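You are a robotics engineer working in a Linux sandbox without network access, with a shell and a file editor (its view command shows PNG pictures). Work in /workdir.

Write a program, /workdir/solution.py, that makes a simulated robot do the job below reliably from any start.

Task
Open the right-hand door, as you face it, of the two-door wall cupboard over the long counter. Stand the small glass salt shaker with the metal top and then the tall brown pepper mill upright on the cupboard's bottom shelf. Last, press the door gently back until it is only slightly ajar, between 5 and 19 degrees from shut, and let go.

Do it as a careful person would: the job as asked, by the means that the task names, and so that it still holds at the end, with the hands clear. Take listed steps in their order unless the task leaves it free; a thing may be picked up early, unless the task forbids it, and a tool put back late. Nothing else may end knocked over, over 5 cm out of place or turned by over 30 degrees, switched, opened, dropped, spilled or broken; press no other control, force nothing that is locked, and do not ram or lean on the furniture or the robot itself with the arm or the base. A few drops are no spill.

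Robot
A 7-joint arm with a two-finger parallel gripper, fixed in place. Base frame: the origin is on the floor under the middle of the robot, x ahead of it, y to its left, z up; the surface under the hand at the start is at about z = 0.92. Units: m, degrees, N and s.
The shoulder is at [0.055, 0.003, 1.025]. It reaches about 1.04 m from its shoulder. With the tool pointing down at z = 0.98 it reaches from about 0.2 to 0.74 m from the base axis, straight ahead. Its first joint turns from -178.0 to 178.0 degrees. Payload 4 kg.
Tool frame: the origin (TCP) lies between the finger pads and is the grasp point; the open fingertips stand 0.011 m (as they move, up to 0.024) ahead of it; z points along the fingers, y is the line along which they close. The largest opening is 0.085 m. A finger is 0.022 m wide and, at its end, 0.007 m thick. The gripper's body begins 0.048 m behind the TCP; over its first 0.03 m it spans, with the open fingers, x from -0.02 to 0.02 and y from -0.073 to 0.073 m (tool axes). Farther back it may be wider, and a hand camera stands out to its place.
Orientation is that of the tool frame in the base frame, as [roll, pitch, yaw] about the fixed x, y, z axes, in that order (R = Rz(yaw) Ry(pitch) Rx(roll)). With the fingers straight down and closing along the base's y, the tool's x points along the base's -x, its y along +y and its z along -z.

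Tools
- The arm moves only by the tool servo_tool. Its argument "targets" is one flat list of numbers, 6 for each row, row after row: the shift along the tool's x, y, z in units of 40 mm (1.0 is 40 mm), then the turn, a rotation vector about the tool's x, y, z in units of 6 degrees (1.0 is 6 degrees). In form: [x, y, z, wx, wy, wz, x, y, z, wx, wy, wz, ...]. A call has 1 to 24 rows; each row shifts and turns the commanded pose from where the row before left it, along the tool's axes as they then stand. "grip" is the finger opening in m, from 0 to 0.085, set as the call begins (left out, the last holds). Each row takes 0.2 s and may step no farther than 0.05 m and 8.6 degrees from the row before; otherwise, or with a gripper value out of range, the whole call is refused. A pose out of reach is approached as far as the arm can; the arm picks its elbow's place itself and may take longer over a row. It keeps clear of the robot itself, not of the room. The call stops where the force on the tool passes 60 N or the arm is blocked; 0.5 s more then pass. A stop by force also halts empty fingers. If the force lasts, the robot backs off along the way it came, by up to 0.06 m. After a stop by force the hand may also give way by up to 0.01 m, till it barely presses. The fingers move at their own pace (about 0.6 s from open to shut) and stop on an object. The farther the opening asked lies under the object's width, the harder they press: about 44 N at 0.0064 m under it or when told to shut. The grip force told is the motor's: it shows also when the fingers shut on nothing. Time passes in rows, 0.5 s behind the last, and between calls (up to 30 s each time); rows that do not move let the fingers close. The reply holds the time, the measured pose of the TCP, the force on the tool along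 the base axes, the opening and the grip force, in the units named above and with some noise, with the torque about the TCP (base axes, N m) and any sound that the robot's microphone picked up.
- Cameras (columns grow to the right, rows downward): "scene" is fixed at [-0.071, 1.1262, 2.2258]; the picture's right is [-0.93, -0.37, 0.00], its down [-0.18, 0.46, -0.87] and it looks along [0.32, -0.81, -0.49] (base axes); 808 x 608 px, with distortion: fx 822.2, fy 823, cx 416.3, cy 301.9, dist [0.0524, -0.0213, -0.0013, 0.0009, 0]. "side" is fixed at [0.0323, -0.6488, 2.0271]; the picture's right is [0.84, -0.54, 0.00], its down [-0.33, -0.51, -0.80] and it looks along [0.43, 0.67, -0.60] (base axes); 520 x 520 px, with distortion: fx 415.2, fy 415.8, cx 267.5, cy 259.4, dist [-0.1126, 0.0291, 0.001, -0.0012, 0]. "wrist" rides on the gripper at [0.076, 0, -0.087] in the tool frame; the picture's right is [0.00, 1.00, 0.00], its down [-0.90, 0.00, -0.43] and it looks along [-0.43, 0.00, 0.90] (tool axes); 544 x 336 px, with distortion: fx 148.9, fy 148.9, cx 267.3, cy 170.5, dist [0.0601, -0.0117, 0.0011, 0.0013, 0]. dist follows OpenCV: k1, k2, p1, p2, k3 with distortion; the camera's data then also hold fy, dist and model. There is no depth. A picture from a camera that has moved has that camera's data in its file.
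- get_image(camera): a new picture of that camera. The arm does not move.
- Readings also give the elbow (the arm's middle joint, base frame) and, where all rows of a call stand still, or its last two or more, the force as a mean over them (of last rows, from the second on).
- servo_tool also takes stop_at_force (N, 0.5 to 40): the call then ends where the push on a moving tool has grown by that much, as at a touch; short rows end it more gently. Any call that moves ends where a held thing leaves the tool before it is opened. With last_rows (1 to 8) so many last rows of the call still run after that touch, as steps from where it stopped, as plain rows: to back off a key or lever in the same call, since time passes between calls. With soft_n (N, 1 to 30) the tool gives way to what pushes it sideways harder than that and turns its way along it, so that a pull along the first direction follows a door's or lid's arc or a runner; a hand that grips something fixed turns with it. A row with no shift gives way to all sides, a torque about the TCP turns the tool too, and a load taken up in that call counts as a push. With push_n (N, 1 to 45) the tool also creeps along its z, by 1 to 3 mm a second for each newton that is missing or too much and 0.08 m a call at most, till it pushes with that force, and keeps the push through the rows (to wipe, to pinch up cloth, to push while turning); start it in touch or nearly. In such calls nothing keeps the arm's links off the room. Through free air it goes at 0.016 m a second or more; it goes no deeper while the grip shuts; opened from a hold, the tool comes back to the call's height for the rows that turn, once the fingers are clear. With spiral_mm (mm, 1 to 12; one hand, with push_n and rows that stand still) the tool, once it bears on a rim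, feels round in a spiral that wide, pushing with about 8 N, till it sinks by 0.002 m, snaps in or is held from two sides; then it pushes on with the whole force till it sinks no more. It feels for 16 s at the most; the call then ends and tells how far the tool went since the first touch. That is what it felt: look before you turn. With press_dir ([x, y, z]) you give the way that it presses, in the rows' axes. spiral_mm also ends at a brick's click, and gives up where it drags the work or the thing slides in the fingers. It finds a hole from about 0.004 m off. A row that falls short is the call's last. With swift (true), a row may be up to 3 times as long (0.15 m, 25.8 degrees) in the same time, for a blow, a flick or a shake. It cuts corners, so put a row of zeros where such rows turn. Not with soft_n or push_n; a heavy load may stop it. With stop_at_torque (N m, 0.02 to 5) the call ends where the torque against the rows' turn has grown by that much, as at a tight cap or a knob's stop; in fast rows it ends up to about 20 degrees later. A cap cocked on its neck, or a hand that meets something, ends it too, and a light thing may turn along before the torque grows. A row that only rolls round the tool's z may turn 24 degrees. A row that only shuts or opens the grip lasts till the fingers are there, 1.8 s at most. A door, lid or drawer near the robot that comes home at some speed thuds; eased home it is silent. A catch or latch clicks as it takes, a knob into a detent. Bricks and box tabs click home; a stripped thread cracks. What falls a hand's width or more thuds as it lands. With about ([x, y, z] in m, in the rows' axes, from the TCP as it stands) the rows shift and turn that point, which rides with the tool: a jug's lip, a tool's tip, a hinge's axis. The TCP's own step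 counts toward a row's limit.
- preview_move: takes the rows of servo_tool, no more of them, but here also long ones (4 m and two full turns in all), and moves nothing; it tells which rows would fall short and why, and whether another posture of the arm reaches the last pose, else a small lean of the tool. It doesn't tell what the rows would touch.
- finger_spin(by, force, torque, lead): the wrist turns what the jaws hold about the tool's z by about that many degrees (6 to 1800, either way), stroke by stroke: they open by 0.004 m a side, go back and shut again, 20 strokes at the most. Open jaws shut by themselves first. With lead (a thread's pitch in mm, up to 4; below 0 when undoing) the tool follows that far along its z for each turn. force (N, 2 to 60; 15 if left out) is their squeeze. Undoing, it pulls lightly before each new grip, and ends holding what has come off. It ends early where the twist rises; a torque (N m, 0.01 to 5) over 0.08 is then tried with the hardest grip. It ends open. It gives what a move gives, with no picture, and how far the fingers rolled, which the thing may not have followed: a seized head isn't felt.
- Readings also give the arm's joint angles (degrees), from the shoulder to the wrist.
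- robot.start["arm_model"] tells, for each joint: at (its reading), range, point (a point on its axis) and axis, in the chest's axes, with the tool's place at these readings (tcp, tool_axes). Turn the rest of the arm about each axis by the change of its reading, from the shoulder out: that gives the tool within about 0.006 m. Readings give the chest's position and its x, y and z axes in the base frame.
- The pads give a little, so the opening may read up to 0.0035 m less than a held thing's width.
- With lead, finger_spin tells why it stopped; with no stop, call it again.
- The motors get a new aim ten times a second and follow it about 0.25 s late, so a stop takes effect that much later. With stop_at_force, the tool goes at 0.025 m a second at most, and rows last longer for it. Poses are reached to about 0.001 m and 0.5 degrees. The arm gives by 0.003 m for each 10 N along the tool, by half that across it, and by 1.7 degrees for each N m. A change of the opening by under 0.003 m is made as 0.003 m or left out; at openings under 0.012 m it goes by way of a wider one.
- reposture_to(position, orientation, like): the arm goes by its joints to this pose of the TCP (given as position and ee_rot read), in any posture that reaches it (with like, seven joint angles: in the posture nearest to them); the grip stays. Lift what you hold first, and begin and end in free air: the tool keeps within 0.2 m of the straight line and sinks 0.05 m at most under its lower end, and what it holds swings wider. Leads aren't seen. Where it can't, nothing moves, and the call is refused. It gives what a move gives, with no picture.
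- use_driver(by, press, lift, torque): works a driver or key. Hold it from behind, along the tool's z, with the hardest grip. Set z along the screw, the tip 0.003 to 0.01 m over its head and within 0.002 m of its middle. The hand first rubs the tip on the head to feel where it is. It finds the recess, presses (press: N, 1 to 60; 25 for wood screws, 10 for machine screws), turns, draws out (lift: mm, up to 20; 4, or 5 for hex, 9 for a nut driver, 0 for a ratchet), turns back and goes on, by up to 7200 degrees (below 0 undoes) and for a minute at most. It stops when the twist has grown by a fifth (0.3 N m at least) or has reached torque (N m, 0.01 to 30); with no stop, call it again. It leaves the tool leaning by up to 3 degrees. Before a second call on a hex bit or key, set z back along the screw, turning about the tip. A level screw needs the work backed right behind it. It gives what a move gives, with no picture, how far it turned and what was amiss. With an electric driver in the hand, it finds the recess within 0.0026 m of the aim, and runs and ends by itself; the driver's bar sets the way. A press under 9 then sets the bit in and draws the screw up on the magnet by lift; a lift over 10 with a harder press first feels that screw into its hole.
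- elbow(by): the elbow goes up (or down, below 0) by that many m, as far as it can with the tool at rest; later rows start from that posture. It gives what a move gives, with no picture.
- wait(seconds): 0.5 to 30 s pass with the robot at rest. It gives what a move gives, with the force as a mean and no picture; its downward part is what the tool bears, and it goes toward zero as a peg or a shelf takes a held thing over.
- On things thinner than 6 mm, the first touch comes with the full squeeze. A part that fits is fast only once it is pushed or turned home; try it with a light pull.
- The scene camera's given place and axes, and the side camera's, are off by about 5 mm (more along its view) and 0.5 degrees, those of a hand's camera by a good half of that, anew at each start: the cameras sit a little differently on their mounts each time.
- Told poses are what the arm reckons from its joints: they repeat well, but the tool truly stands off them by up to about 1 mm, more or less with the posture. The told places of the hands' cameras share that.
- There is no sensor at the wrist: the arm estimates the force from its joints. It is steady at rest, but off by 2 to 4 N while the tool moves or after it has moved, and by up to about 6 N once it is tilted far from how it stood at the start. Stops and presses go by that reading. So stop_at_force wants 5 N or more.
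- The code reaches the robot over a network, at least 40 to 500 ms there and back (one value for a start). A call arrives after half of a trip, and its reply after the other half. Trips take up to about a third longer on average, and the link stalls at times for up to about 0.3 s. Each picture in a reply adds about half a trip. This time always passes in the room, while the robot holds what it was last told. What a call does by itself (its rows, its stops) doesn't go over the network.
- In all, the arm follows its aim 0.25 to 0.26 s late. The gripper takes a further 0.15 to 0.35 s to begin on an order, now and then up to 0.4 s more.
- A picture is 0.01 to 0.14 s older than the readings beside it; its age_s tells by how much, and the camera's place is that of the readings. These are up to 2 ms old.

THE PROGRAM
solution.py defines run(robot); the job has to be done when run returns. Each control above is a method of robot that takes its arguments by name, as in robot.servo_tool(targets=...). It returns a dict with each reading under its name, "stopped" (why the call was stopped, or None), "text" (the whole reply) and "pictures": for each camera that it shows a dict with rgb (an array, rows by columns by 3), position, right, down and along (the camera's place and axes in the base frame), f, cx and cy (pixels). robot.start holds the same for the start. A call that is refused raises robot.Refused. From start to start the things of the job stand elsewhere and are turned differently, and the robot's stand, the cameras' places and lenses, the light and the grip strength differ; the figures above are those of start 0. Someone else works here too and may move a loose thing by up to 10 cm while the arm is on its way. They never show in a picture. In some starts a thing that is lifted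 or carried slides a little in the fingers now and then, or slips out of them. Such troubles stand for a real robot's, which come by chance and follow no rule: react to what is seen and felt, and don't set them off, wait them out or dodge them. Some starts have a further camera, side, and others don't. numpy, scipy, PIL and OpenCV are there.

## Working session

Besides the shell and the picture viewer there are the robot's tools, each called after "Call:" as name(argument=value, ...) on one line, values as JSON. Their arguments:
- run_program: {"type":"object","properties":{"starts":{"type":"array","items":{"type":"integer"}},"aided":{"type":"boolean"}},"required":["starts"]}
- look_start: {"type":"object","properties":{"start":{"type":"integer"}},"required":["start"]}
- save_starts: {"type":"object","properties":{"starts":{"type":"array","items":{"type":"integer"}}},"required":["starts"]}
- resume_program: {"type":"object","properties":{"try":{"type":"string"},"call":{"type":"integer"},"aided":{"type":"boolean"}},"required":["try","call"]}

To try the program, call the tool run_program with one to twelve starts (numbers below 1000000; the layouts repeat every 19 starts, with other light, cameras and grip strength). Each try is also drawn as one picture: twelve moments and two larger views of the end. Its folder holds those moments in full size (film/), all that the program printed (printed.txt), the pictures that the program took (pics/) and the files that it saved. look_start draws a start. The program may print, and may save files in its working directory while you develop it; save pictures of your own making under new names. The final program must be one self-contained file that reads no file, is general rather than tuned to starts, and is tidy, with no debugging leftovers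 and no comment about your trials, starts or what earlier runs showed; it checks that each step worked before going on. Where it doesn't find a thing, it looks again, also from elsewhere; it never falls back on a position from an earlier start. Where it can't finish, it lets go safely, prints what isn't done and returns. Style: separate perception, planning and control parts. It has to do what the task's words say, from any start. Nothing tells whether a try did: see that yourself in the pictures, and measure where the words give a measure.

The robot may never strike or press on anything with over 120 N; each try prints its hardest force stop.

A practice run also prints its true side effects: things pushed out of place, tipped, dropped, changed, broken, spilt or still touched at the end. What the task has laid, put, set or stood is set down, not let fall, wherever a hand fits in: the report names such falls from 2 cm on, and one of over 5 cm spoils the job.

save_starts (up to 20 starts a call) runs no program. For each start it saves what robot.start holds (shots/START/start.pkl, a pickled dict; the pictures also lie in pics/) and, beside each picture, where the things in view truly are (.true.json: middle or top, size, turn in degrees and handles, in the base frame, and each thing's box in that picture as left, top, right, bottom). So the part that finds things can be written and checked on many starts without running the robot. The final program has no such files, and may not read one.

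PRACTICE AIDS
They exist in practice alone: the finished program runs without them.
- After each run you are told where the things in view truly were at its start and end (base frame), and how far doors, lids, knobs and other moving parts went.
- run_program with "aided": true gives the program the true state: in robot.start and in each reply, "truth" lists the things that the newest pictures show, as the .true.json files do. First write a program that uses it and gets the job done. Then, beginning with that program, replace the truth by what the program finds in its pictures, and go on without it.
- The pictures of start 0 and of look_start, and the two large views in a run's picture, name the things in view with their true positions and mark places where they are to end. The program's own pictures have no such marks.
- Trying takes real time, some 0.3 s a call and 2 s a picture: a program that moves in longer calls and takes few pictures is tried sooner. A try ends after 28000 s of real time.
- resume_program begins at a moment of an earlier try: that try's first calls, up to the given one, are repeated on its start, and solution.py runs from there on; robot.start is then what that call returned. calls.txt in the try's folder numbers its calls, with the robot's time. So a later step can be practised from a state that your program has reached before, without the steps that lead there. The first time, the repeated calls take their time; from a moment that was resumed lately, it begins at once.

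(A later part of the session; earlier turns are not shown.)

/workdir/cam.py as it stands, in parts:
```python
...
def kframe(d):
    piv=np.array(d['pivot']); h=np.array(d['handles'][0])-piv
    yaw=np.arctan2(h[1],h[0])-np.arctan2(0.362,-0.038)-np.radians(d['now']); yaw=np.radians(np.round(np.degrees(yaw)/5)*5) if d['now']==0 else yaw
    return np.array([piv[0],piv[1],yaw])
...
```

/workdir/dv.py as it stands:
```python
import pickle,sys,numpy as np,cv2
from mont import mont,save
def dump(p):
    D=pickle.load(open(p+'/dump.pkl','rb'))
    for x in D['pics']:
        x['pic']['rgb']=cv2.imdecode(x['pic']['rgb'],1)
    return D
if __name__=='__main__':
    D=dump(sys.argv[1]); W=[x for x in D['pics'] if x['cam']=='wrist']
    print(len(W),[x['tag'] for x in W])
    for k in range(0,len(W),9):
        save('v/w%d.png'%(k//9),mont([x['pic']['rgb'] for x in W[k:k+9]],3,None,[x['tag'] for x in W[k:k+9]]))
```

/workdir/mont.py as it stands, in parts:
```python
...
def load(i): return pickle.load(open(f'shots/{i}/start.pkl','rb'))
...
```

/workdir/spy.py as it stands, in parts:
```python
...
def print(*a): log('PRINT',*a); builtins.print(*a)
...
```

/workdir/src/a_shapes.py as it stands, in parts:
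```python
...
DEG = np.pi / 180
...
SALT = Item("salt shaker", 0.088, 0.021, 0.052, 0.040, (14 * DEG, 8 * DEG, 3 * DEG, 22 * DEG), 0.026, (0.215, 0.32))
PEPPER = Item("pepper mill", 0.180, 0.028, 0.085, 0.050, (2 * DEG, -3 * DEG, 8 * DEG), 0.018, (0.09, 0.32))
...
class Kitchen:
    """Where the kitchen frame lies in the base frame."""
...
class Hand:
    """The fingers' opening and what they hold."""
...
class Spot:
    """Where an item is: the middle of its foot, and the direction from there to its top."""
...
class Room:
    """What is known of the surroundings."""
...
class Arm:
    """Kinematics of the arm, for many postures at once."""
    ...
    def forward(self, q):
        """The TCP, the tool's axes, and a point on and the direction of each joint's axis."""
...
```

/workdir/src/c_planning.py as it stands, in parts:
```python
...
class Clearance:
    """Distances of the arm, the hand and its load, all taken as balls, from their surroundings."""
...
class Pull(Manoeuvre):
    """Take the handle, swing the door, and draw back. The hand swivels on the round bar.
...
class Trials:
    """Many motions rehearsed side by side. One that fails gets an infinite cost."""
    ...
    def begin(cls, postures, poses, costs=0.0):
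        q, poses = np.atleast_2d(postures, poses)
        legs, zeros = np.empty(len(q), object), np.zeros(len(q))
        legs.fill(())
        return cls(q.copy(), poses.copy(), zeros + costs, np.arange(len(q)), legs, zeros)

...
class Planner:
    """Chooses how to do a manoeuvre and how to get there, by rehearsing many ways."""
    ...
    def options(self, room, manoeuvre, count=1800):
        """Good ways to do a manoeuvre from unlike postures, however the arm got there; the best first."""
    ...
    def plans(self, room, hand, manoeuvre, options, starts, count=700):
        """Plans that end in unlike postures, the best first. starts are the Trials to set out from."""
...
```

```bash
cd /workdir && cat src/d_control.py src/e_job.py
```

```text
# ======================================================================================
# Control
# ======================================================================================

class Driver:
    """Moves the arm, keeps its latest readings, and notices when a held item is lost."""

    MOST_ROWS, ROW_SHIFT, ROW_TURN = 24, 0.04, 6 * DEG      # the servo's limit and units
    BRISK, STEADY, SLOW, FEELING = 0.03, 0.018, 0.008, 0.001    # strides: the shift in one row
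    TURN_PER_STRIDE = 200 * DEG
    GIVE = 0.00015              # how far the arm yields to each newton across the tool

    def __init__(self, robot):
        self.robot, self.reading = robot, robot.start
        self.loaded = False
        self.pose = np.zeros(5)
        self.anchor()

    @property
    def frame(self):
        """The TCP and the tool's axes as they read."""
        turn = Rotation.from_euler("xyz", self.reading["ee_rot"], degrees=True)
        return np.array(self.reading["position"]), turn.as_matrix()

    @property
    def posture(self):
        return np.radians(self.reading["joint angles"])

    @property
    def gap(self):
        return self.reading["finger_gap"]

    @property
    def force(self):
        return np.array(self.reading["force"])

    def anchor(self):
        """Take the pose as it reads for the one commanded."""
        self.aim = tcp, tool = self.frame
        yaw = nearest_turn(np.arctan2(tool[0, 1], -tool[1, 1]), self.pose[3])
        self.pose = np.r_[tcp, yaw, np.arctan2(-tool[2, 2], tool[2, 0])]

    def _note(self, reading):
        self.reading = reading
        if reading["stopped"]:
            self.anchor()
        if self.loaded and (self.gap < 0.02 or "left the tool" in (reading["stopped"] or "")):
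            self.loaded = False
            raise Slipped("the item slipped out of the fingers")

    def rest(self, seconds=0.5):
        self._note(self.robot.wait(seconds=seconds))

    def grip(self, gap):
        self.loaded = False
        self._note(self.robot.servo_tool(targets=[0.0] * 24, grip=float(gap)))

    def raise_elbow(self, by):
        self._note(self.robot.elbow(by=float(by)))
        self.anchor()

    def glide(self, poses, stride, **options):
        """Run the tool straight from pose to pose. Tells whether it got to the last one."""
        steps, turn = [self.pose], max(stride * self.TURN_PER_STRIDE, 2 * DEG)
        for pose in np.atleast_2d(poses):
            span = pose - steps[-1]
            count = int(max(np.linalg.norm(span[:3]) / stride, np.linalg.norm(span[3:]) / turn)) + 1
            steps += list(steps_between(steps[-1], pose, count))
        for k in range(1, len(steps), self.MOST_ROWS):
            rows = np.concatenate([self._row(pose) for pose in steps[k:k + self.MOST_ROWS]])
            self._note(self.robot.servo_tool(targets=rows.tolist(), **options))
            if self.reading["stopped"] or np.linalg.norm(self.frame[0] - self.aim[0]) > 0.015:
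                self.anchor()
                return False
        return True

    def _row(self, pose):
        """The servo's row that takes the commanded pose on to the given one."""
        tcp, tool = self.aim
        self.pose, self.aim = pose, (pose[:3], pose_axes(pose))
        turn = Rotation.from_matrix(tool.T @ self.aim[1]).as_rotvec()
        return np.r_[(pose[:3] - tcp) @ tool / self.ROW_SHIFT, turn / self.ROW_TURN]

    def follow(self, poses, stride, **options):
        """Glide along a path that begins near by, whatever whole turns its yaw is counted with."""
        poses = np.atleast_2d(poses)
        self.pose = np.r_[self.pose[:3], nearest_turn(self.pose[3], poses[0, 3]), self.pose[4]]
        return self.glide(poses, stride, **options)

    def lower_till_borne(self, pose, leeway):
        """Lower the load towards a pose, and by the leeway beyond, till something bears it. Tells whether it does."""
        for _ in range(6):
            self.rest()
            height = self.frame[0][2]
            if self.follow(shifted(pose, up=-leeway), self.FEELING, stop_at_force=6):
                return False
            # A stop well above the pose counts only if the tool gets no farther when tried again.
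            reached = self.frame[0][2]
            if reached < pose[2] + 0.003 or reached > height - 0.004:
                return True
        return False

    def swing(self, poses, hinge, least_gap):
        """Take a gripped handle along its arc, yielding where it pulls towards the hinge or away from it."""
        free, offset = self.force, np.zeros(5)
        for piece in np.array_split(poses, 5):
            if not self.follow(piece + offset, self.STEADY) or self.gap < least_gap:
                return False
            outward = unit((self.pose[:3] - hinge) * [1.0, 1.0, 0.0])
            push = (self.force - free) @ outward
            offset[:3] += self.GIVE * (push - np.clip(push, -3, 3)) * outward
        return True


# ======================================================================================
# The job
# ======================================================================================

class Job:
    """The steps of the job: each looks, plans, moves and checks, and may be tried again."""

    WORKTOP = ((COUNTER_FRONT, -0.08), (-0.45, 0.8))        # where the items may be, kitchen frame
    LOOKOUTS = ((-0.28, 0.2), (-0.28, -0.15), (-0.28, 0.5))
    OPEN, AJAR, AJAR_LEEWAY = 66 * DEG, 12 * DEG, 4 * DEG

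    def __init__(self, robot):
        self.robot, self.arm, self.driver = robot, Arm(robot.start), Driver(robot)
        self.eyes, self.planner = Eyes(robot, self.arm, self.driver), Planner(self.arm)
        self.room, self.hand = None, Hand()
        self.shelved = []
        self.fallen = {}        # Item -> where it left the hand, kitchen frame
        self.mistaken = []      # places where an item seemed to be, but was not seen from near by

    def do(self):
        steps = [("find the cupboard", self.find_cupboard, 3), ("open the door", self.open_door, 4),
                 ("stand the salt shaker on the shelf", lambda: self.stow(SALT), 8),
                 ("stand the pepper mill on the shelf", lambda: self.stow(PEPPER), 8),
                 ("press the door back till it is ajar", self.leave_ajar, 5)]
        for done, (_, step, tries) in enumerate(steps):
            trouble = self.attempt(step, tries)
            if trouble:
                self.attempt(self.let_go, 3)
                print(f"Stopped, as {trouble}. Not done: {'; '.join(name for name, _, _ in steps[done:])}.")
                return
        print("Done: both are on the shelf and the door is ajar.")

    def attempt(self, step, tries):
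        """Try a step till it works; returns the last trouble if it never does."""
        for _ in range(tries):
            try:
                return step()
            except (Trouble, self.robot.Refused) as error:
                trouble = error
                print(f"Trouble: {trouble}.")
                if self.hand.item and not self.driver.loaded:
                    self.note_loss()
                self.driver.anchor()
        return trouble

    # ---- Getting about

    @property
    def here(self):
        return Trials.begin(self.driver.posture, self.driver.pose)

    def plan(self, manoeuvre):
        plans = self.planner.plans(self.room, self.hand, manoeuvre, self.planner.options(self.room, manoeuvre), self.here)
        if not plans:
            raise Trouble("the arm finds no clear way")
        return plans[0]

    def adapt(self, plan):
        """The plan suited to where the arm now is: as it stands, a little changed, or made anew."""
        for count in (1, 250):
            found = self.planner.review(self.room, self.hand, plan, self.here, count)
            if found and found.cost < plan.cost + (0.5 if count == 1 else 3.0):
                return found
        return self.plan(plan.manoeuvre)

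    def travel(self, plan):
        """Go leg by leg to where a plan's manoeuvre begins; returns the plan as it then stands."""
        for _ in range(16):
            self.driver.anchor()
            plan = self.adapt(plan)
            (*pose, height), later = plan.legs[0], plan.legs[1:]
            if not len(later) and np.isnan(height) and travel_cost(pose - self.driver.pose) < 0.015:
                return plan
            if not self.driver.glide(pose, Driver.STEADY if self.hand.item else Driver.BRISK):
                raise Trouble("the arm was held up on its way")
            if np.isfinite(height):
                self.driver.raise_elbow(height - self.arm.swivel(self.driver.posture[None])[0][0])
            plan = replace(plan, legs=later if len(later) else np.array([[*pose, np.nan]]))
        raise Trouble("the arm doesn't go where it should")

    def go(self, manoeuvre):
        return self.travel(self.plan(manoeuvre))

    def set_gap(self, gap):
        if abs(self.driver.gap - gap) > 0.003:
            self.driver.grip(gap)
        self.hand = Hand(gap)

    def move(self, poses, stride, **options):
        if not self.driver.follow(poses, stride, **options):
            raise Trouble("the hand met something")

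    # ---- The cupboard and its door

    def view_doors(self):
        self.go(View(self.room, (0.0, 0.4, 1.6), (-50 * DEG, 50 * DEG), (-40 * DEG, 0.0), (0.26, 0.40)))

    def find_cupboard(self):
        pictures = self.eyes.look_round() if self.room else self.eyes.first()
        kitchen, match = CupboardFinder.kitchen(pictures)
        if match < 0.6 and not self.room:
            self.move(self.driver.pose + [-0.06, 0.0, 0.12, 0.0, 0.0], Driver.STEADY)
            pictures += self.eyes.look_round()
            kitchen, match = CupboardFinder.kitchen(pictures)
        if match < 0.4:
            raise Trouble("the cupboard isn't seen")
        self.room = Room(kitchen)
        self.survey(pictures)
        self.view_doors()
        kitchen, match = CupboardFinder.refined(self.eyes.look(), kitchen, 0.048)
        if match < 0.2:
            raise Trouble("the cupboard isn't where it seemed to be")
        self.room = replace(self.room, kitchen=kitchen)

    def measure_door(self):
        """Take the door's angle from a look at it."""
        self.view_doors()
        angle, match = CupboardFinder.door([self.eyes.look()], self.room.kitchen)
        if match < 0.2:
            angle, match = CupboardFinder.door(self.eyes.look_round(), self.room.kitchen)
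        if match < 0.2:
            raise Trouble("the door isn't seen")
        self.room = replace(self.room, door=max(angle, 0.0))

    def pull_door(self, final_angles):
        plan = self.go(Pull(self.room, final_angles))
        if self.room.door == 0:
            kitchen, match = CupboardFinder.refined(self.eyes.look(), self.room.kitchen, 0.008)
            if match > 0.2:
                self.room = replace(self.room, kitchen=kitchen)
        path, held = Pull(self.room, final_angles).path(plan.choice), slice(Pull.APPROACH + 1, Pull.APPROACH + Pull.ARC + 1)
        self.set_gap(Pull.GAP)
        gripped = self.driver.follow(path[:held.start], Driver.SLOW, stop_at_force=12)
        if gripped:
            self.driver.grip(0.0)
            gripped = abs(self.driver.gap - 2 * HANDLE_RADIUS) < 0.004
        swung = gripped and self.driver.swing(path[held], self.room.kitchen.to_base([0.0, 0.0, 0.0]), HANDLE_RADIUS)
        if gripped:
            x, y, _ = self.room.kitchen.from_base(self.driver.pose[:3])
            self.room = replace(self.room, door=np.angle(complex(x, y) / complex(*HANDLE_XY)))
        self.set_gap(Pull.RELEASE_GAP)
        self.move(shifted(self.driver.pose, Pull.RETREAT), Driver.STEADY)
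        if not swung:
            self.measure_door()
            raise Trouble("the hand lost the door's handle" if gripped else "the hand missed the door's handle")

    def open_door(self):
        if self.room.door < self.OPEN:
            self.pull_door((70 * DEG, 100 * DEG))
        # The door may have swung on after it was let go.
        angle, match = CupboardFinder.door(self.eyes.look_round(), self.room.kitchen,
                                           self.room.door - 15 * DEG, self.room.door + 10 * DEG)
        if match < 0.2:
            self.measure_door()
        elif abs(angle - self.room.door) > 4 * DEG:
            self.room = replace(self.room, door=angle)
        if self.room.door < self.OPEN:
            raise Trouble("the door isn't open far enough")

    def leave_ajar(self):
        if self.room.door < self.AJAR - self.AJAR_LEEWAY:
            self.pull_door((30 * DEG, 40 * DEG))
        if self.room.door > self.AJAR + self.AJAR_LEEWAY:
            self.set_gap(0.0)
            path = self.go(Press(self.room, self.AJAR)).path
            if self.driver.follow(path[:Press.APPROACH + Press.ARC + 1], Driver.SLOW, stop_at_force=25):
                self.room = replace(self.room, door=self.AJAR)
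                self.move(path[-2:], Driver.STEADY)
            else:
                self.move(shifted(self.driver.pose, Press.STAND_OFF), Driver.STEADY)
        self.measure_door()
        if abs(self.room.door - self.AJAR) > self.AJAR_LEEWAY:
            raise Trouble(f"the door stands at {self.room.door / DEG:.0f} degrees")

    # ---- Finding the items

    def locate(self, item, pictures):
        """The best sighting of an item on the counter, near where it was if it still is there; or None."""
        finder, kitchen, known = ItemFinder(item), self.room.kitchen, self.room.spots.get(item)

        def best(area, *stances):
            area = np.clip(area, *np.transpose(self.WORKTOP)[..., None])
            found = [sighting for upright in stances for sighting in finder.sightings(pictures, kitchen, area, upright)
                     if all(np.linalg.norm(sighting.spot.foot - place) > 0.03 for place in self.mistaken)]
            return max(found, key=lambda sighting: sighting.support, default=Sighting(None, 0.0, 0.0))
        searches = [(self.WORKTOP, True, False)]
        if known:
            searches.insert(0, (square(kitchen.from_base(known.point(item.height / 2)), 0.13), known.upright))
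        elif item in self.fallen:
            searches.insert(0, (square(self.fallen[item], 0.25), True, False))
        else:
            searches.insert(0, (self.WORKTOP, True))
        for search_, enough in zip(searches, (0.25, 0.15)):
            sighting = best(*search_)
            if sighting.support > enough:
                return sighting
        return None

    def survey(self, pictures):
        """Bring the places of the items on the counter up to date; returns their sightings."""
        sightings = {item: self.locate(item, pictures) for item in (SALT, PEPPER)
                     if item not in self.shelved and item is not self.hand.item}
        for item, sighting in sightings.items():
            if sighting:
                self.room = self.room.with_item(item, sighting.spot)
        return sightings

    def find(self, item):
        """Look for the items from where the hand is, and from over the counter till this one and the others are known."""
        lookouts = [self.fallen[item][:2]] if item in self.fallen else []
        for lookout in [None, *lookouts, *self.LOOKOUTS]:
            if lookout is not None:
                self.go(View(self.room, (*lookout, COUNTER_Z), (-130 * DEG, 130 * DEG), (35 * DEG, 75 * DEG), (0.29, 0.38)))
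            self.survey(self.eyes.look_round())
            if len(self.room.spots) == 2:
                return
        if item not in self.room.spots:
            raise Trouble(f"the {item.name} isn't seen")

    def note_loss(self):
        """After a slip, forget where the item is and let it come to rest."""
        self.fallen[self.hand.item] = self.room.kitchen.from_base(self.driver.frame[0])
        self.set_gap(FULL_GAP)
        self.driver.rest(2.0)

    # ---- Moving the items

    def stow(self, item):
        for _ in range(3):
            plan = self.plan(Place(self.room, self.hand)) if self.hand.item else self.take(item)
            self.put(plan)
            if item in self.shelved:
                return
        raise Trouble(f"the {item.name} can't be gripped so that it goes into the cupboard")

    def take(self, item):
        """Pick an item up; returns the plan for putting it down."""
        self.set_gap(FULL_GAP)
        self.find(item)
        plan, onward = self.planner.handling(self.room, item, self.here)
        for _ in range(3):
            plan, before = self.travel(plan), self.room.spots[item]
            sighting = self.survey(self.eyes.look_round())[item]
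            if not sighting or (sighting.close < ItemFinder.CLEAR and sighting.spot.near(before, 0.04)):
                self.mistaken.append(before.foot)
                self.room = self.room.without(item)
                raise Trouble(f"the {item.name} isn't where it seemed to be")
            if sighting.spot.near(before, 0.03):
                break
            plan, onward = self.planner.handling(self.room, item, self.here)
        else:
            raise Trouble(f"the {item.name} doesn't stay where it is")
        dip = plan.manoeuvre.hand.dip
        plan = self.travel(replace(plan, manoeuvre=Pick(self.room, item, dip)))
        self.grip_item(item, dip, plan.choice)
        return onward

    def grip_item(self, item, dip, choice):
        """Go down to an item, look once more, grip it and lift it."""
        pick, before, finder = Pick(self.room, item, dip), self.room.spots[item], ItemFinder(item)
        path = pick.path(choice)
        self.set_gap(pick.gap)
        try:
            self.move(path[:Pick.NEAR + 1], Driver.STEADY)
            around = square(self.room.kitchen.from_base(before.point(item.height / 2)), 0.03)
            spot, match = (finder.standing if before.upright else finder.lying)(self.eyes.look(), self.room.kitchen, around)
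            if match < finder.CLEAR or not spot.near(before, 0.025):
                raise Trouble(f"the {item.name} is no longer in front of the hand")
            self.room = self.room.with_item(item, spot)
            pick = Pick(self.room, item, dip)
            path = pick.path(np.clip(choice, *np.transpose(pick.bounds)))
            self.move(path[Pick.NEAR:Pick.GRIP + 1], Driver.SLOW, stop_at_force=10)
            self.driver.grip(0.0)
            if not item.grip_width - 0.009 < self.driver.gap < item.grip_width + 0.004:
                self.driver.grip(pick.gap)
                raise Trouble(f"the fingers missed the {item.name}")
        except Trouble:
            self.driver.follow(path[Pick.NEAR::-1], Driver.STEADY)
            raise
        self.room, self.hand, self.driver.loaded = self.room.without(item), pick.hand, True
        self.fallen.pop(item, None)
        self.move(path[Pick.GRIP + 1:], Driver.STEADY)

    def put(self, plan):
        """Stand the held item on the shelf or the counter, as planned, and check that it stands."""
        item, finder, kind = self.hand.item, ItemFinder(self.hand.item), type(plan.manoeuvre)
        plan, gripped = self.travel(plan), self.hand
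        # The item may have slid down between the fingers.
        drop = finder.held(self.eyes.look(), *self.driver.frame, gripped)[0]
        if drop > gripped.drop + 0.003:
            self.hand = replace(gripped, drop=drop)
            plan = self.travel(replace(plan, manoeuvre=kind(self.room, self.hand)))
        path, place = plan.path, plan.manoeuvre
        try:
            self.move(path[:Place.OVER + 1], Driver.SLOW, stop_at_force=10)
            if not self.driver.lower_till_borne(path[Place.DOWN], self.hand.drop - gripped.drop + 0.014):
                raise Trouble(f"nothing bears the {item.name}")
        except Slipped:
            self.fallen[item] = self.room.kitchen.from_base(self.driver.frame[0])
        except Trouble:
            self.driver.follow(path[self.passed(path[:Place.OVER + 1])::-1], Driver.SLOW)
            raise
        self.set_gap(place.gap)
        self.room = self.room.with_item(item, place.spot(plan.choice))
        rise = max(self.driver.pose[2] - path[Place.DOWN, 2], 0.0)
        self.driver.follow(shifted(path[Place.DOWN + 1:], up=rise), Driver.SLOW)
        if kind is Place:
            self.check_shelf(item)

    def passed(self, path):
        """The last step of a path that the hand has passed."""
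        return int((np.linalg.norm(path[:, :3] - path[0, :3], axis=1) <= np.linalg.norm(self.driver.pose[:3] - path[0, :3])).sum()) - 1

    def check_shelf(self, item):
        """See that an item stands where it was put, from where the hand is or else from farther off."""
        finder, kitchen = ItemFinder(item), self.room.kitchen
        place = kitchen.from_base(self.room.spots[item].foot)
        for second_look in (False, True):
            if second_look:
                self.go(View(self.room, place + [0.0, 0.0, 0.05], (-35 * DEG, 20 * DEG), (-10 * DEG, 10 * DEG), (0.17, 0.26)))
            spot, match = finder.standing(self.eyes.look(), kitchen, square(place, 0.04), SHELF_Z)
            if match > 0.17:
                self.room = self.room.with_item(item, spot)
                self.shelved.append(item)
                return
        self.room = self.room.without(item)
        self.fallen.setdefault(item, place)
        raise Trouble(f"the {item.name} isn't seen standing on the shelf")

    def let_go(self):
        """Leave nothing in the hand."""
        if self.hand.item:
            self.put(self.plan(SetDown(self.room, self.hand)))


def run(robot):
    Job(robot).do()
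```

```bash
cd /workdir && cat spy.py build.sh sm.sh; cat t16.py t17.py; ls; ls runs
```

```text
# ---- practice harness (not part of the final program)
import pickle,time,traceback,builtins
np.set_printoptions(precision=3,suppress=True,linewidth=220)
LOG=open('log.txt','w')
def log(*a): builtins.print(*a,file=LOG,flush=True)
def print(*a): log('PRINT',*a); builtins.print(*a)
class Spy:
    def __init__(s,r):
        s.r=r; s.start=dict(r.start); s.Refused=r.Refused; s.log=[]; s.pics=[]; s.truth={}; s.tr(r.start); s.last=r.start; s.tag='start'; s.job=None; s.lifts=0
        if NOSIDE: s.start['pictures']={k:v for k,v in r.start['pictures'].items() if k!='side'}
        for c,p in r.start['pictures'].items(): s.keep(c,p,r.start)
    def tr(s,o):
        for x in o.get('truth') or []: s.truth[x['name']]=x
    def keep(s,cam,p,o):
        p=dict(p); p['rgb']=cv2.imencode('.png',p['rgb'])[1]
        s.pics.append(dict(cam=cam,pic=p,tag=s.tag,truth=dict(s.truth),seen=[x['name'] for x in o.get('truth') or []],reading={k:v for k,v in s.last.items() if k not in('pictures','truth')},call=len(s.log),kitchen=s.job and s.job.room and tuple(vars(s.job.room.kitchen).values()),hand=s.job and (s.job.hand.item and s.job.hand.item.name,s.job.hand.dip,s.job.hand.drop)))
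    def __getattr__(s,n):
        def f(**kw):
            s.tag='/'.join(x.name for x in traceback.extract_stack() if x.name in vars(Job) and x.name not in('do','attempt','go','move','__init__'))
            try: o=getattr(s.r,n)(**kw)
            except s.Refused as e: log('  REFUSED',n,e); raise
            s.tr(o); oo={k:v for k,v in o.items() if k not in('pictures','truth')}; s.log.append((n,kw,oo,s.tag))
            if n=='get_image': s.keep(kw['camera'],o['pictures'][kw['camera']],o); log('  %d pic %s %s'%(len(s.log),kw['camera'],s.tag))
            else:
                s.last=o
                log('  %d %s t%.0f'%(len(s.log),n[:5],o['t']),s.tag.split('/')[-1],'r%d'%(len(kw.get('targets',[]))//6),{k:round(v,3) for k,v in kw.items() if k!='targets'} or '',o['position'],'F',o['force'],'g',o['finger_gap'],o['finger_force'],np.round(o['joint angles']).astype(int),(o['stopped'] or '')[:70],o.get('heard',''))
            return o
        return f
def true(it):
    t=SPY.truth.get(it.name); return t and (t['centre'],t.get('tilt'))
def wrap(cls,name,show):
    raw=vars(cls)[name]; f=getattr(cls,name)
    def g(*a,**k):
        t=time.time(); r=f(*a,**k); m=show(r,*a,**k)
        if m: log('*',name,m,'%.1fs'%(time.time()-t))
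        return r
    setattr(cls,name,staticmethod(g) if isinstance(raw,classmethod) else g)
def kerr(K):
    d=SPY.truth.get('right pantry cupboard door')
    if not d: return np.array([K.x,K.y,K.yaw/DEG])
    if not hasattr(Spy,'K'):
        piv=np.array(d['pivot']); h=np.array(d['handles'][0])-piv; Spy.K=Kitchen(piv[0],piv[1],np.radians(5*round(np.degrees(np.arctan2(h[1],h[0])-np.arctan2(0.362,-0.038))/5)))
    return 'err',np.r_[(Spy.K.from_base(K.to_base([-0.038,0.362,0]))-[-0.038,0.362,0])[:2]*1000,(K.yaw-Spy.K.yaw)/DEG].round(1)
def sp(it,s): return '%s %s %s true %s'%(it.name[:4],s.point(it.height/2),'up' if s.upright else 'lie%.0f'%np.degrees(np.arctan2(s.axis[1],s.axis[0])),true(it))
def pl(p): return p and '%s c%.1f L%d E%d %s'%(type(p.manoeuvre).__name__,p.cost,len(p.legs),np.isfinite(p.legs[:,5]).sum(),p.choice)
wrap(CupboardFinder,'kitchen',lambda r,*a:'%s m%.2f'%(kerr(r[0]),r[1]))
wrap(CupboardFinder,'refined',lambda r,*a:'%s m%.2f'%(kerr(r[0]),r[1]))
wrap(CupboardFinder,'door',lambda r,p,*a:'%.1f m%.2f n%d true %s'%(r[0]/DEG,r[1],len(p),SPY.truth.get('right pantry cupboard door',{}).get('now')))
wrap(Job,'locate',lambda r,j,it,p:'sup%.2f close%.2f %s'%(r.support,r.close,sp(it,r.spot)) if r else '%s NONE %s'%(it.name,true(it)))
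for n in('standing','lying'): wrap(ItemFinder,n,lambda r,f,*a:'m%.2f %s'%(r[1],sp(f.item,r[0])) if traceback.extract_stack()[-3].name in vars(Job) else None)
wrap(ItemFinder,'held',lambda r,f,p,tcp,tool,h:'drop %.4f m%.2f was %.4f true %s'%(*r,h.drop,true(f.item) and (round(tcp[2]-true(f.item)[0][2]+f.item.height/2,4),true(f.item)[1])))
wrap(Planner,'handling',lambda r,*a:'dip %.0f %s | %s'%(r[0].manoeuvre.hand.dip/DEG,pl(r[0]),pl(r[1])))
wrap(Job,'plan',lambda r,*a:pl(r))
wrap(Planner,'review',lambda r,s,room,h,p,st,n:'n%d %.1f -> %s'%(n,p.cost,pl(r)) if n>1 or not r else None)
_put=Job.put
def put(j,plan):
    SPY.lifts+=1
    if SPY.lifts in DROPS:
        rng=np.random.default_rng(int(SPY.start['joint angles'][0]*10+9999)+SPY.lifts)
        j.driver.glide(j.driver.pose+[0,0,-0.06,0,rng.uniform(.15,.5)],0.02)
        log('FORCED DROP'); j.driver._note(SPY.servo_tool(targets=[0.,0,0,0,0,0]*3,grip=0.085)); j.driver.loaded=False; raise Slipped('forced drop')
    return _put(j,plan)
Job.put=put
def run(robot):
    global SPY
    SPY=Spy(robot); t=time.time()
    try: SPY.job=Job(SPY); SPY.job.do()
    except Exception: log(traceback.format_exc()); raise
    finally: pickle.dump(dict(log=SPY.log,pics=SPY.pics),open('dump.pkl','wb')); log('real %.0f s'%(time.time()-t))
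#!/bin/bash
# build.sh final | spy [NOSIDE] [DROPS]
cd /workdir; cat src/[a-e]_*.py > solution.py
if [ "$1" = spy ]; then printf '\nNOSIDE=%s; DROPS=%s\n' "${2:-False}" "${3:-()}" >> solution.py; cat spy.py >> solution.py; fi
python -m py_compile solution.py && python -m pyflakes solution.py 2>/dev/null | head
#!/bin/bash
# compact summary of the logs of one batch
for d in runs/$1_start*; do echo "== $d $(tail -1 $d/log.txt)"; grep -E '^\*|PRINT|FORCED|REFUSED|Error|stopped' $d/log.txt | grep -vE 'review n1|review n250.*-> [A-Z][a-z]+ c|changed by as much as was ask.*XX' | grep -vE "${2:-^$}" | sed -E 's/np\.float64//g; s/\(.err., array//; s/ [0-9.]+s$//' | cut -c1-${3:-150}; done
import os; os.environ['OMP_NUM_THREADS']='1'
import sys,time
exec(open('src/a_shapes.py').read()+open('src/c_planning.py').read())
from cam import load,truth,kframe
np.set_printoptions(precision=2,suppress=True,linewidth=220)
V=os.environ.get('V')
def one(i):
    st=load(i); T=truth(i); arm=Arm(st); pl=Planner(arm); K=Kitchen(*kframe(T['right pantry cupboard door']))
    room=Room(K,0.,{it:Spot(np.array(T[it.name]['centre'][:2]+[0.92])) for it in(SALT,PEPPER)})
    S=[Trials.begin(np.radians(st['joint angles']),np.r_[st['position'],np.pi,np.pi/2])]; out=[]
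    def show(p,t): 
        out.append('%s %.1f L%dE%d %.0fs'%(type(p.manoeuvre).__name__[:5],p.cost,len(p.legs),np.isfinite(p.legs[:,5]).sum(),time.time()-t))
        if V: print(out[-1],p.choice,np.degrees(p.last).round()); print(p.legs)
    def adv(p):
        e=p.path[-1].copy(); S[0]=Trials.begin(p.last,e)
    def go(m,hand=Hand()):
        t=time.time(); o=pl.options(room,m); P=pl.plans(room,hand,m,o,S[0])
        if not P: out.append('FAIL %s %d'%(type(m).__name__,len(o))); raise Trouble
        show(P[0],t); adv(P[0]); return P[0]
    try:
        go(View(room,(0,0.4,1.6),(-50*DEG,50*DEG),(-40*DEG,0.),(0.26,0.40)))
        p=go(Pull(room,(70*DEG,100*DEG))); room=replace(room,door=p.choice[0]); out.append('%.0f'%np.degrees(room.door))
        for it in (SALT,PEPPER):
            if os.environ.get('LIE'):
                rng=np.random.default_rng(i*100+int(os.environ['LIE'])+(it is SALT)*50)
                while 1:
                    h=rng.uniform(-np.pi,np.pi); ax=np.array([np.cos(h),np.sin(h),0]); c=room.spots[it].foot+np.r_[rng.normal(0,.06,2),it.radius]; k=K.from_base(c)
                    if -.41<k[0]<-.17 and np.linalg.norm(c[:2])>.22 and all(np.linalg.norm((s.foot-c)[:2])>.1 for o,s in room.spots.items() if o is not it): break
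                room=room.with_item(it,Spot(c-ax*it.height/2,ax)); out.append('h%.0f'%np.degrees(h))
            for _ in range(3):
                t=time.time(); p,q=pl.handling(room,it,S[0]); q.cost-=p.cost; show(p,t); show(q,t); out.append('d%.0f'%np.degrees(p.manoeuvre.hand.dip)); adv(q); room=room.with_item(it,q.manoeuvre.spot(q.choice))
                if not isinstance(q.manoeuvre,SetDown): break
        go(Press(room,12*DEG),Hand(0.))
    except Trouble as e: out.append('FAIL '+str(e)); out.append(str([(s.foot,K.from_base(s.foot)) for s in room.spots.values()]))
    print(i,' | '.join(out),flush=True)
for a in sys.argv[1:]: one(int(a))
import os; os.environ['OMP_NUM_THREADS']='1'
import sys,time,collections
exec(open('src/a_shapes.py').read()+open('src/c_planning.py').read())
from cam import load,truth,kframe
np.set_printoptions(precision=3,suppress=True,linewidth=220)
def why(arm,room,m,n=3000):
    rng=np.random.default_rng(0); low,high=np.array(m.bounds).T; ch=rng.uniform(low,high,(n,len(low))); P=m.path(ch)
    q,l,err,_=arm.solve(rng.uniform(*arm.limits.T,(n,7)),P[:,0],16); ok=err<0.002; C=collections.Counter(); C['noik']=(~ok).sum()
    g=Clearance(room,m.stages(room)[0][1],True)(l); bad=ok&(g.min(1)<.018)
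    for b in g.argmin(1)[bad]: C['arr b%d'%b]+=1
    ok&=~bad
    for s,st in enumerate(m.stages(room)):
        q0=q; q,l,err,ease=arm.solve(q,P[:,s],2); g=Clearance(*st)(l)
        for name,bad in(('err',err>.002),('ease',ease<.02),('jump',np.abs(q-q0).max(1)>25*DEG),('slack',arm.slack(q)<5*DEG)):
            C['s%d %s'%(s,name)]+=(ok&bad).sum(); ok&=~bad
        bad=ok&(g.min(1)<.006)
        for b in g.argmin(1)[bad]: C['s%d b%d'%(s,b)]+=1
        ok&=~bad
    return int(ok.sum()),[(k,int(v)) for k,v in C.most_common(9) if v]
if __name__=='__main__':
  for i,it,h,door in((5,SALT,None,100),(1,SALT,159,100),(2,PEPPER,-175,100),(5,PEPPER,-161,100),(6,PEPPER,-55,100)):
    st=load(i); T=truth(i); arm=Arm(st); K=Kitchen(*kframe(T['right pantry cupboard door']))
    room=Room(K,door*DEG,{x:Spot(np.array(T[x.name]['centre'][:2]+[0.92])) for x in(SALT,PEPPER) if x is PEPPER or it is SALT})
    if h is not None:
        ax=turned([1.,0,0],h*DEG); room=room.with_item(it,Spot(room.spots[it].foot+[0,0,it.radius]-ax*it.height/2,ax))
    print(i,it.name,[s.foot for s in room.spots.values()])
    for dip in it.dips[:2]+Pick.STEEP_DIPS:
        m=(Pick if h is None else PickLying)(room,it,dip); print('  ',round(dip/DEG),why(arm,room,m))
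__pycache__
aid_job.py
build.sh
cam.py
dv.py
ex1.py
exlib.py
exp0.py
exp1.py
kin.py
mont.py
o1.txt
o2.txt
old_c_planning.txt
old_d_control.txt
p1.py
p10.py
p11.py
p12.py
p13.py
p2.py
p3.py
p4.py
p5.py
p6.py
p7.py
p8.py
p9.py
pev.py
pics
plan0.py
q1.py
q2.py
rows0.pkl
rows1.pkl
runs
shots
sm.sh
solution.py
spy.py
src
src_bak1
start0
summ.py
t1.py
t10.py
t11.py
t12.py
t13.py
t14.py
t15.py
t16.py
t17.py
t18.py
t2.py
t3.py
t4.py
t5.py
t6.py
t7.py
t8.py
t9.py
v
002_start13
003_start0
004_start0
006_start0
007_start39
007_start40
007_start42
007_start43
007_start44
007_start45
007_start46
007_start47
007_start48
007_start49
007_start50
007_start51
008_start0
008_start1
009_start52
009_start53
010_start52
010_start53
011_start54
011_start55
011_start56
011_start57
011_start58
011_start59
011_start61
011_start62
```

```bash
cd /workdir && cat runs/011_start62/log.txt | cut -c1-220; cat pev.py q2.py
```

```text
* kitchen ('err', array([ 1. , -3.5,  0. ])) m0.86 2.2s
* locate sup0.69 close0.59 salt [0.255 0.117 0.964] up true ([0.252, 0.12, 0.964], 0) 0.5s
* locate sup0.81 close0.29 pepp [0.222 0.022 1.01 ] up true ([0.226, 0.015, 1.01], 0) 0.5s
* plan View c5.3 L4 E1 [-0.345 -0.501  0.306] 5.5s
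  1 servo t9 travel r8  [0.2891, -0.2386, 1.1632] F [0.7, -0.8, 1.6] g 0.0851 0.0 [-123    1  -59   88  -18   90  -95]  
  2 servo t12 travel r11  [0.198, -0.2288, 1.1569] F [0.9, 0.3, -0.9] g 0.0851 0.0 [-129    0  -63   87   -4  100  -33]  
  3 elbow t13 travel r0 {'by': -0.0} [0.1982, -0.2286, 1.1568] F [0.9, -0.3, -1.2] g 0.0851 0.2 [-129    0  -63   87   -4  100  -34]  
  4 servo t16 travel r13  [0.2636, 0.0214, 1.2473] F [0.1, 0.0, 1.5] g 0.0851 0.1 [-84 -66 -12 103 -31  91  11]  
* review n1 4.1 -> None 0.0s
* review n250 4.1 -> View c6.2 L1 E0 [-0.497 -0.539  0.31 ] 0.0s
  5 servo t21 travel r19  [0.3891, 0.5237, 1.4404] F [-0.1, -1.1, 2.5] g 0.0851 0.1 [-98 -82  -2  31 -51  84 -47]  
  6 pic wrist find_cupboard
* refined ('err', array([14.2, -8.6, -0.3])) m0.35 0.3s
PRINT Trouble: the arm finds no clear way.
PRINT Trouble: the arm finds no clear way.
PRINT Trouble: the arm finds no clear way.
PRINT Trouble: the arm finds no clear way.
PRINT Stopped, as the arm finds no clear way. Not done: open the door; stand the salt shaker on the shelf; stand the pepper mill on the shelf; press the door back till it is ajar.
real 49 s
import os; os.environ['OMP_NUM_THREADS']='1'
import sys,time,glob
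exec(open('src/a_shapes.py').read()+open('src/b_perception.py').read())
cv2.setNumThreads(1)
from cam import load,truth,kframe
from dv import dump
from mont import mont,save
np.set_printoptions(precision=3,suppress=True,linewidth=220)
IDS=[0,1,2]+list(range(4,22))+list(range(23,41))
ARM=Arm(load(0))
def mk(data,reading):
    b=Body(Hand(reading['finger_gap'])); c=b.centres(ARM.forward(np.radians(reading['joint angles'])[None]))[0]
    p=Picture(data,c,b.radii); p.data=data; return p
def kerr(K,T):
    T=Kitchen(*T); d=T.from_base(K.to_base([-0.038,0.362,0]))-[-0.038,0.362,0]; return np.r_[d[:2]*1000,np.degrees(K.yaw-T.yaw)].round(1)
RUNS=sorted(glob.glob('runs/007*'))
def tool_of(r): return np.array(r['position']),Rotation.from_euler('xyz',r['ee_rot'],degrees=True).as_matrix()
def bare(data): return Picture(data,np.array([[9.,9,9]]),np.array([0.01]))
def calib(D):
    return np.mean([mount_error(bare(x['pic']),*tool_of(x['reading']))[0] for x in D['pics'] if x['cam']=='wrist' and x['tag'].split()[0] in('start','cupboard')],0)
def mk2(x,e):
    d=dict(x['pic'])
    if x['cam']=='wrist': d['position']=d['position']+tool_of(x['reading'])[1]@e
    return mk(d,x['reading'])
def stand(F,P,K,z=0.92,xs=(-.44,-.1),ys=(-.45,.8),count=6):
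    def score(g,scale):
        feet=K.to_base(np.c_[g,np.full(len(g),z)]); ax=np.tile(UP,(len(g),1))
        return sum(F.score(p,feet,ax,scale) for p in P)
    g=lattice(np.arange(*xs,0.006),np.arange(*ys,0.006)); sc=in_batches(lambda b:score(b,Picture.COARSE),g)
    return sorted([climb(lambda b:score(b,Picture.FINE),x,(0.003,0.003)) for x in peaks(g,sc,0.025,count)],key=lambda f:-f[1])
def rep(fits,t):
    d=[np.linalg.norm(f[0][:2]-t[:2]) for f in fits]; good=[(f,dd) for f,dd in zip(fits,d) if dd<0.03]; bad=[f for f,dd in zip(fits,d) if dd>=0.03]
    a='%4.1fmm %.2f'%(good[0][1]*1000,good[0][0][1]) if good else '   none    '
    return a+'/%.2f'%(bad[0][1] if bad else 0)+('!' if d[0]>0.03 else ' ')
from cam import proj
def crop(p,F,spots,centre,size=0.09,S=300,gamma=0.7):
    c=p.data; uv=proj(c,centre)
    if not np.isfinite(uv).all(): return np.zeros((S,S,3),np.uint8)
    r=size*c['f']/((centre-c['position'])@c['along']); s=S/2/r
    M=np.array([[s,0,S/2-s*uv[0]],[0,s,S/2-s*uv[1]]]); im=cv2.warpAffine((255*(c['rgb']/255.)**gamma).astype(np.uint8),M,(S,S),flags=cv2.INTER_CUBIC)
    for sp,col in zip(spots,((0,255,0),(255,0,0),(255,255,0))):
        for pts,_ in F.outline(sp.foot[None],sp.axis[None],p.position):
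            for q in proj(c,pts[0]):
                if np.isfinite(q).all(): cv2.circle(im,tuple((M@np.r_[q,1]).round().astype(int).tolist()),1,col,-1)
    return im

AREA=((-.44,-.08),(-.45,.8))
def near(t,r): return ((max(t[0]-r,-.44),t[0]+r),(t[1]-r,t[1]+r))
def er(f,it,x): return '%5.1f %.2f'%(np.linalg.norm(f[0].point(it.height/2)-x[it.name]['centre'])*1000,f[1])
def calib2(D): return np.median([mount_error(bare(x['pic']),*tool_of(x['reading']))[0] for x in [x for x in D['pics'] if x['cam']=='wrist' and x['reading']['finger_gap']>.084][:5]],0)
def pairs(pattern):
    "HIGH and NEAR wrist pictures of each pick"
    for d in sorted(glob.glob(pattern)):
        D=dump(d); e=calib2(D); W=[x for x in D['pics'] if x['cam']=='wrist']
        for a,b in zip(W,W[1:]):
            if b['tag'].endswith('grip_item'):
                tcp=np.array(b['reading']['position']); it=min((SALT,PEPPER),key=lambda i:np.linalg.norm((tcp+.06*tool_of(b['reading'])[1][:,2])-b['truth'][i.name]['centre']))
                yield d,it,mk2(a,e),mk2(b,e),Kitchen(*b['kitchen']),b['truth'][it.name],b
exec(open('pev.py').read())
import pickle
ims=[]
for d,it,A,B,K,t,x in pairs('runs/01[01]*'):
    if t['tilt']>20: continue
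    F=ItemFinder(it); c=np.array(t['centre']); v=unit((c-B.position)*[1,1,0]); s=np.cross(UP,v); out=[]
    def sc(P):
        def score(g,scale):
            feet=np.c_[g,np.full(len(g),.92)]; ax=np.tile(UP,(len(g),1)); return sum(F._edge_score(p,feet,ax,scale)+.4*F._colour_score(p,feet,ax) for p in P)/len(P)
        return search(score,lattice(c[0]+np.arange(-5,6)*.006+.002,c[1]+np.arange(-5,6)*.006+.001),.02,(.003,.003),4)
    for P in ([A],[B],[A,B]):
        g,m=sc(P); e=np.r_[g-c[:2],0]; out.append('%5.1f %5.1f m%.2f'%(e@v*1000,e@s*1000,m))
    print(d[-2:],it.name[:4],' | '.join(out))
    if it is PEPPER: ims.append(crop(B,F,[Spot(c*[1,1,0]+[0,0,.92])],c,.11,420))
save('v/a.png',mont(ims[:8],4))
```

```bash
cd /workdir && cat > t19.py <<'E'
exec(open('t17.py').read().split("if __name__")[0])
import pickle
D=pickle.load(open('runs/011_start62/dump.pkl','rb'))
x=D['pics'][-1]; r=x['reading']; print(x['kitchen'])
st=load(5); arm=Arm(st)
T=x['truth']; print(T['right pantry cupboard door'])
K=Kitchen(*kframe(D['pics'][0]['truth']['right pantry cupboard door']))
room=Room(K,0.,{it:Spot(np.array(T[it.name]['centre'][:2]+[0.92])) for it in(SALT,PEPPER)})
print(K, [s.foot for s in room.spots.values()])
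pl=Planner(arm); m=Pull(room,(70*DEG,100*DEG))
for k in range(3):
    o=pl.options(room,m); print(len(o)); 
for a in o: print('%.1f'%a.cost,np.degrees(a.choice),np.degrees(a.first).round())
q=np.radians(r['joint angles']); print(np.degrees(q), np.degrees(arm.limits).T)
tcp,tool=np.array(r['position']),Rotation.from_euler('xyz',r['ee_rot'],degrees=True).as_matrix()
S=Trials.begin(q,np.r_[tcp,np.arctan2(tool[0,1],-tool[1,1]),np.arctan2(-tool[2,2],tool[2,0])])
print(Clearance(room,Hand(),True)(arm.forward(q[None])))
for k in range(3):
    t=time.time(); P=pl.plans(room,Hand(),m,o,S); print(len(P),P and P[0].cost,time.time()-t)
E
python t19.py
```

```text
(np.float64(0.619), np.float64(-0.0014999999999992229), np.float64(0.0))
{'name': 'right pantry cupboard door', 'centre': [0.627, 0.201, 1.818], 'handles': [[0.58, 0.364, 1.57]], 'moves': 'turns', 'axis': [0.0, 0.0, 1.0], 'pivot': [0.618, 0.002, 1.82], 'now': 0.0, 'shut_open': [0.0, 108.0]}
Kitchen(x=np.float64(0.618), y=np.float64(0.002), yaw=np.float64(0.0)) [array([0.252, 0.12 , 0.92 ]), array([0.226, 0.015, 0.92 ])]
11
7
11
0.3 [100.     12.547 -38.265 -14.109] [ 87.  -4.  16.  88. 104.  58. -92.]
0.3 [100.     12.464   0.185 -20.71 ] [ 67.  -3.  -0.  93. -65. -58.  75.]
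0.4 [100.     12.169 -34.207 -26.367] [ 21.  -0. -44.  96. -55. -61.  66.]
0.5 [100.     15.691 -33.25   -6.444] [ 25.  -6. -36.  81.  82.  46. -77.]
1.1 [100.     19.151 -35.216 -16.192] [137. -20.  50.  95. 120.  67. -89.]
1.1 [ 87.773  18.76   12.754 -25.69 ] [ -31.   19. -113.  100.  -44.  -69.   77.]
1.3 [100.     20.      4.581 -40.   ] [ 98.  -2.  43. 109. -27. -66.  37.]
1.6 [ 93.444  20.    -38.6    -7.125] [142. -21.  48.  87. -72. -70. 105.]
3.4 [ 79.182  11.796  10.693 -31.111] [  -8.   11.  -83.   98.  137.   74. -111.]
3.8 [ 83.663  20.    -30.14   -0.898] [  74.   -8.    8.   79. -106.  -48.  115.]
6.4 [ 70.     20.    -26.39   -6.969] [  26.  -10.  -28.   85. -102.  -34.  104.]
[-97.6 -81.9  -2.5  31.3 -51.4  84.3 -46.9] [[-175. -126. -175.    2. -175. -117. -175.]
 [ 175.  126.  175.  145.  175.  117.  175.]]
[[0.061 0.049 0.033 0.033 0.045 0.033 0.039 0.069 0.099 0.122 0.154 0.202 0.194 0.22  0.21  0.241 0.219 0.256 0.234 0.276 0.253 0.248 0.24  0.217 0.193 0.16  0.236 0.289 0.285 0.282]]
0 [] 3.772615671157837
0 [] 3.6272740364074707
0 [] 3.660862445831299
```

```bash
cd /workdir && cat exp1.py; ls runs/008_start0; cut -c1-260 runs/008_start0/printed.txt | head -60; grep -l reposture *.py
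```

```text
import pickle
np.set_printoptions(precision=3,suppress=True,linewidth=200)
def swivel(arm,q,by):
    tcp,tool,pts,axes=arm.forward(q[None]); goal=pts[0,3,2]+by
    ahead=tool[0][:,2]; ac=tool[0][:,1]; yaw=np.arctan2(ac[0],-ac[1]); dip=np.arctan2(-ahead[2],ahead[0]*np.cos(yaw)+ahead[1]*np.sin(yaw)); pose=np.r_[tcp[0],yaw,dip]
    for _ in range(200):
        tcp,tool,pts,axes=arm.forward(q[None]); J=np.concatenate([np.cross(axes,tcp[:,None]-pts),axes],-1)[0]
        n=np.linalg.svd(J.T)[2][-1]; g=np.cross(axes[0,:3],pts[0,3]-pts[0,:3])[:,2]@n[:3]; e=goal-pts[0,3,2]
        if abs(e)<0.0005: break
        q=arm.solve((q+n*np.clip(e/g,-.03,.03))[None],pose[None],2)[0][0]
    return q
def run(robot):
    arm=Arm(robot.start); dr=Driver(robot,arm); out=open('log.txt','w'); log=[]
    pose=np.r_[robot.start['position'],np.pi,np.pi/2]
    if dr.posture[6]<0: pose[3]=np.pi
    else: pose[3]=-np.pi
    best=None
    for y in (np.pi,-np.pi):
        p=pose.copy(); p[3]=y; q=dr.posture[None]; sl=9
        for x in np.linspace(p,[0.4,-0.05,1.3,0,1.2],40): q=arm.solve(q,x[None],3)[0]; sl=min(sl,arm.slack(q)[0]+0.0) ; 
        if best is None or arm.slack(q)[0]>best[0]: best=(arm.slack(q)[0],y)
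    pose[3]=best[1]
    for leg in [[0.4,-0.05,1.3,0,1.2],-0.05,0.04,[0.42,-0.2,1.35,-0.4,0.6],-0.1,[0.5,0.0,1.45,0.2,0.0],-0.08,0.15,[0.5,0.2,1.25,0.9,0.1],-0.05,[0.4,-0.3,1.2,-0.9,0.1],0.1,-0.2,0.1,[0.5,0,1.5,0,-0.4],[0.35,-0.3,1.5,0.8,-0.4],-0.1,[0.45,0,1.25,0.8,0.8]]:
        q0=dr.posture; t0=dr.reading['t']; e0=dr.reading['elbow']
        if np.isscalar(leg):
            q=swivel(arm,q0,leg); r=robot.elbow(by=leg); dr.reading=r; dr.aim=dr.measured(); ok=r['text'][-200:] if len(log)==1 else r['stopped']; ease=0
        else:
            n=int(max(np.linalg.norm(np.array(leg[:3])-pose[:3])/0.04,np.linalg.norm(np.array(leg[3:])-pose[3:])/(7*DEG)))+1
            P=np.linspace(pose,leg,n+1)[1:]; q=q0[None]; ease=9
            for x in P: q,err,e=arm.solve(q,x[None],3); ease=min(ease,e[0])
            q=q[0]; ok=dr.follow(P,0.045); pose=np.array(leg)
        log.append((leg,q0,q,dr.posture))
        print(leg,'t%.1f'%(dr.reading['t']-t0),'pred',np.degrees(q).round().astype(int),'diff',np.degrees(dr.posture-q).round().astype(int),'dz %.3f'%(dr.reading['elbow'][2]-e0[2]),'ease %.3f'%ease,'err %.4f'%np.linalg.norm(dr.measured()[0]-pose[:3]),ok,file=out)
    print(robot.preview_move(targets=[0,0,1,0,0,0]),file=out)
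    out.close()
calls.txt
film
film.png
log.txt
pics
printed.txt
solution.py
exlib.py
t11.py
```

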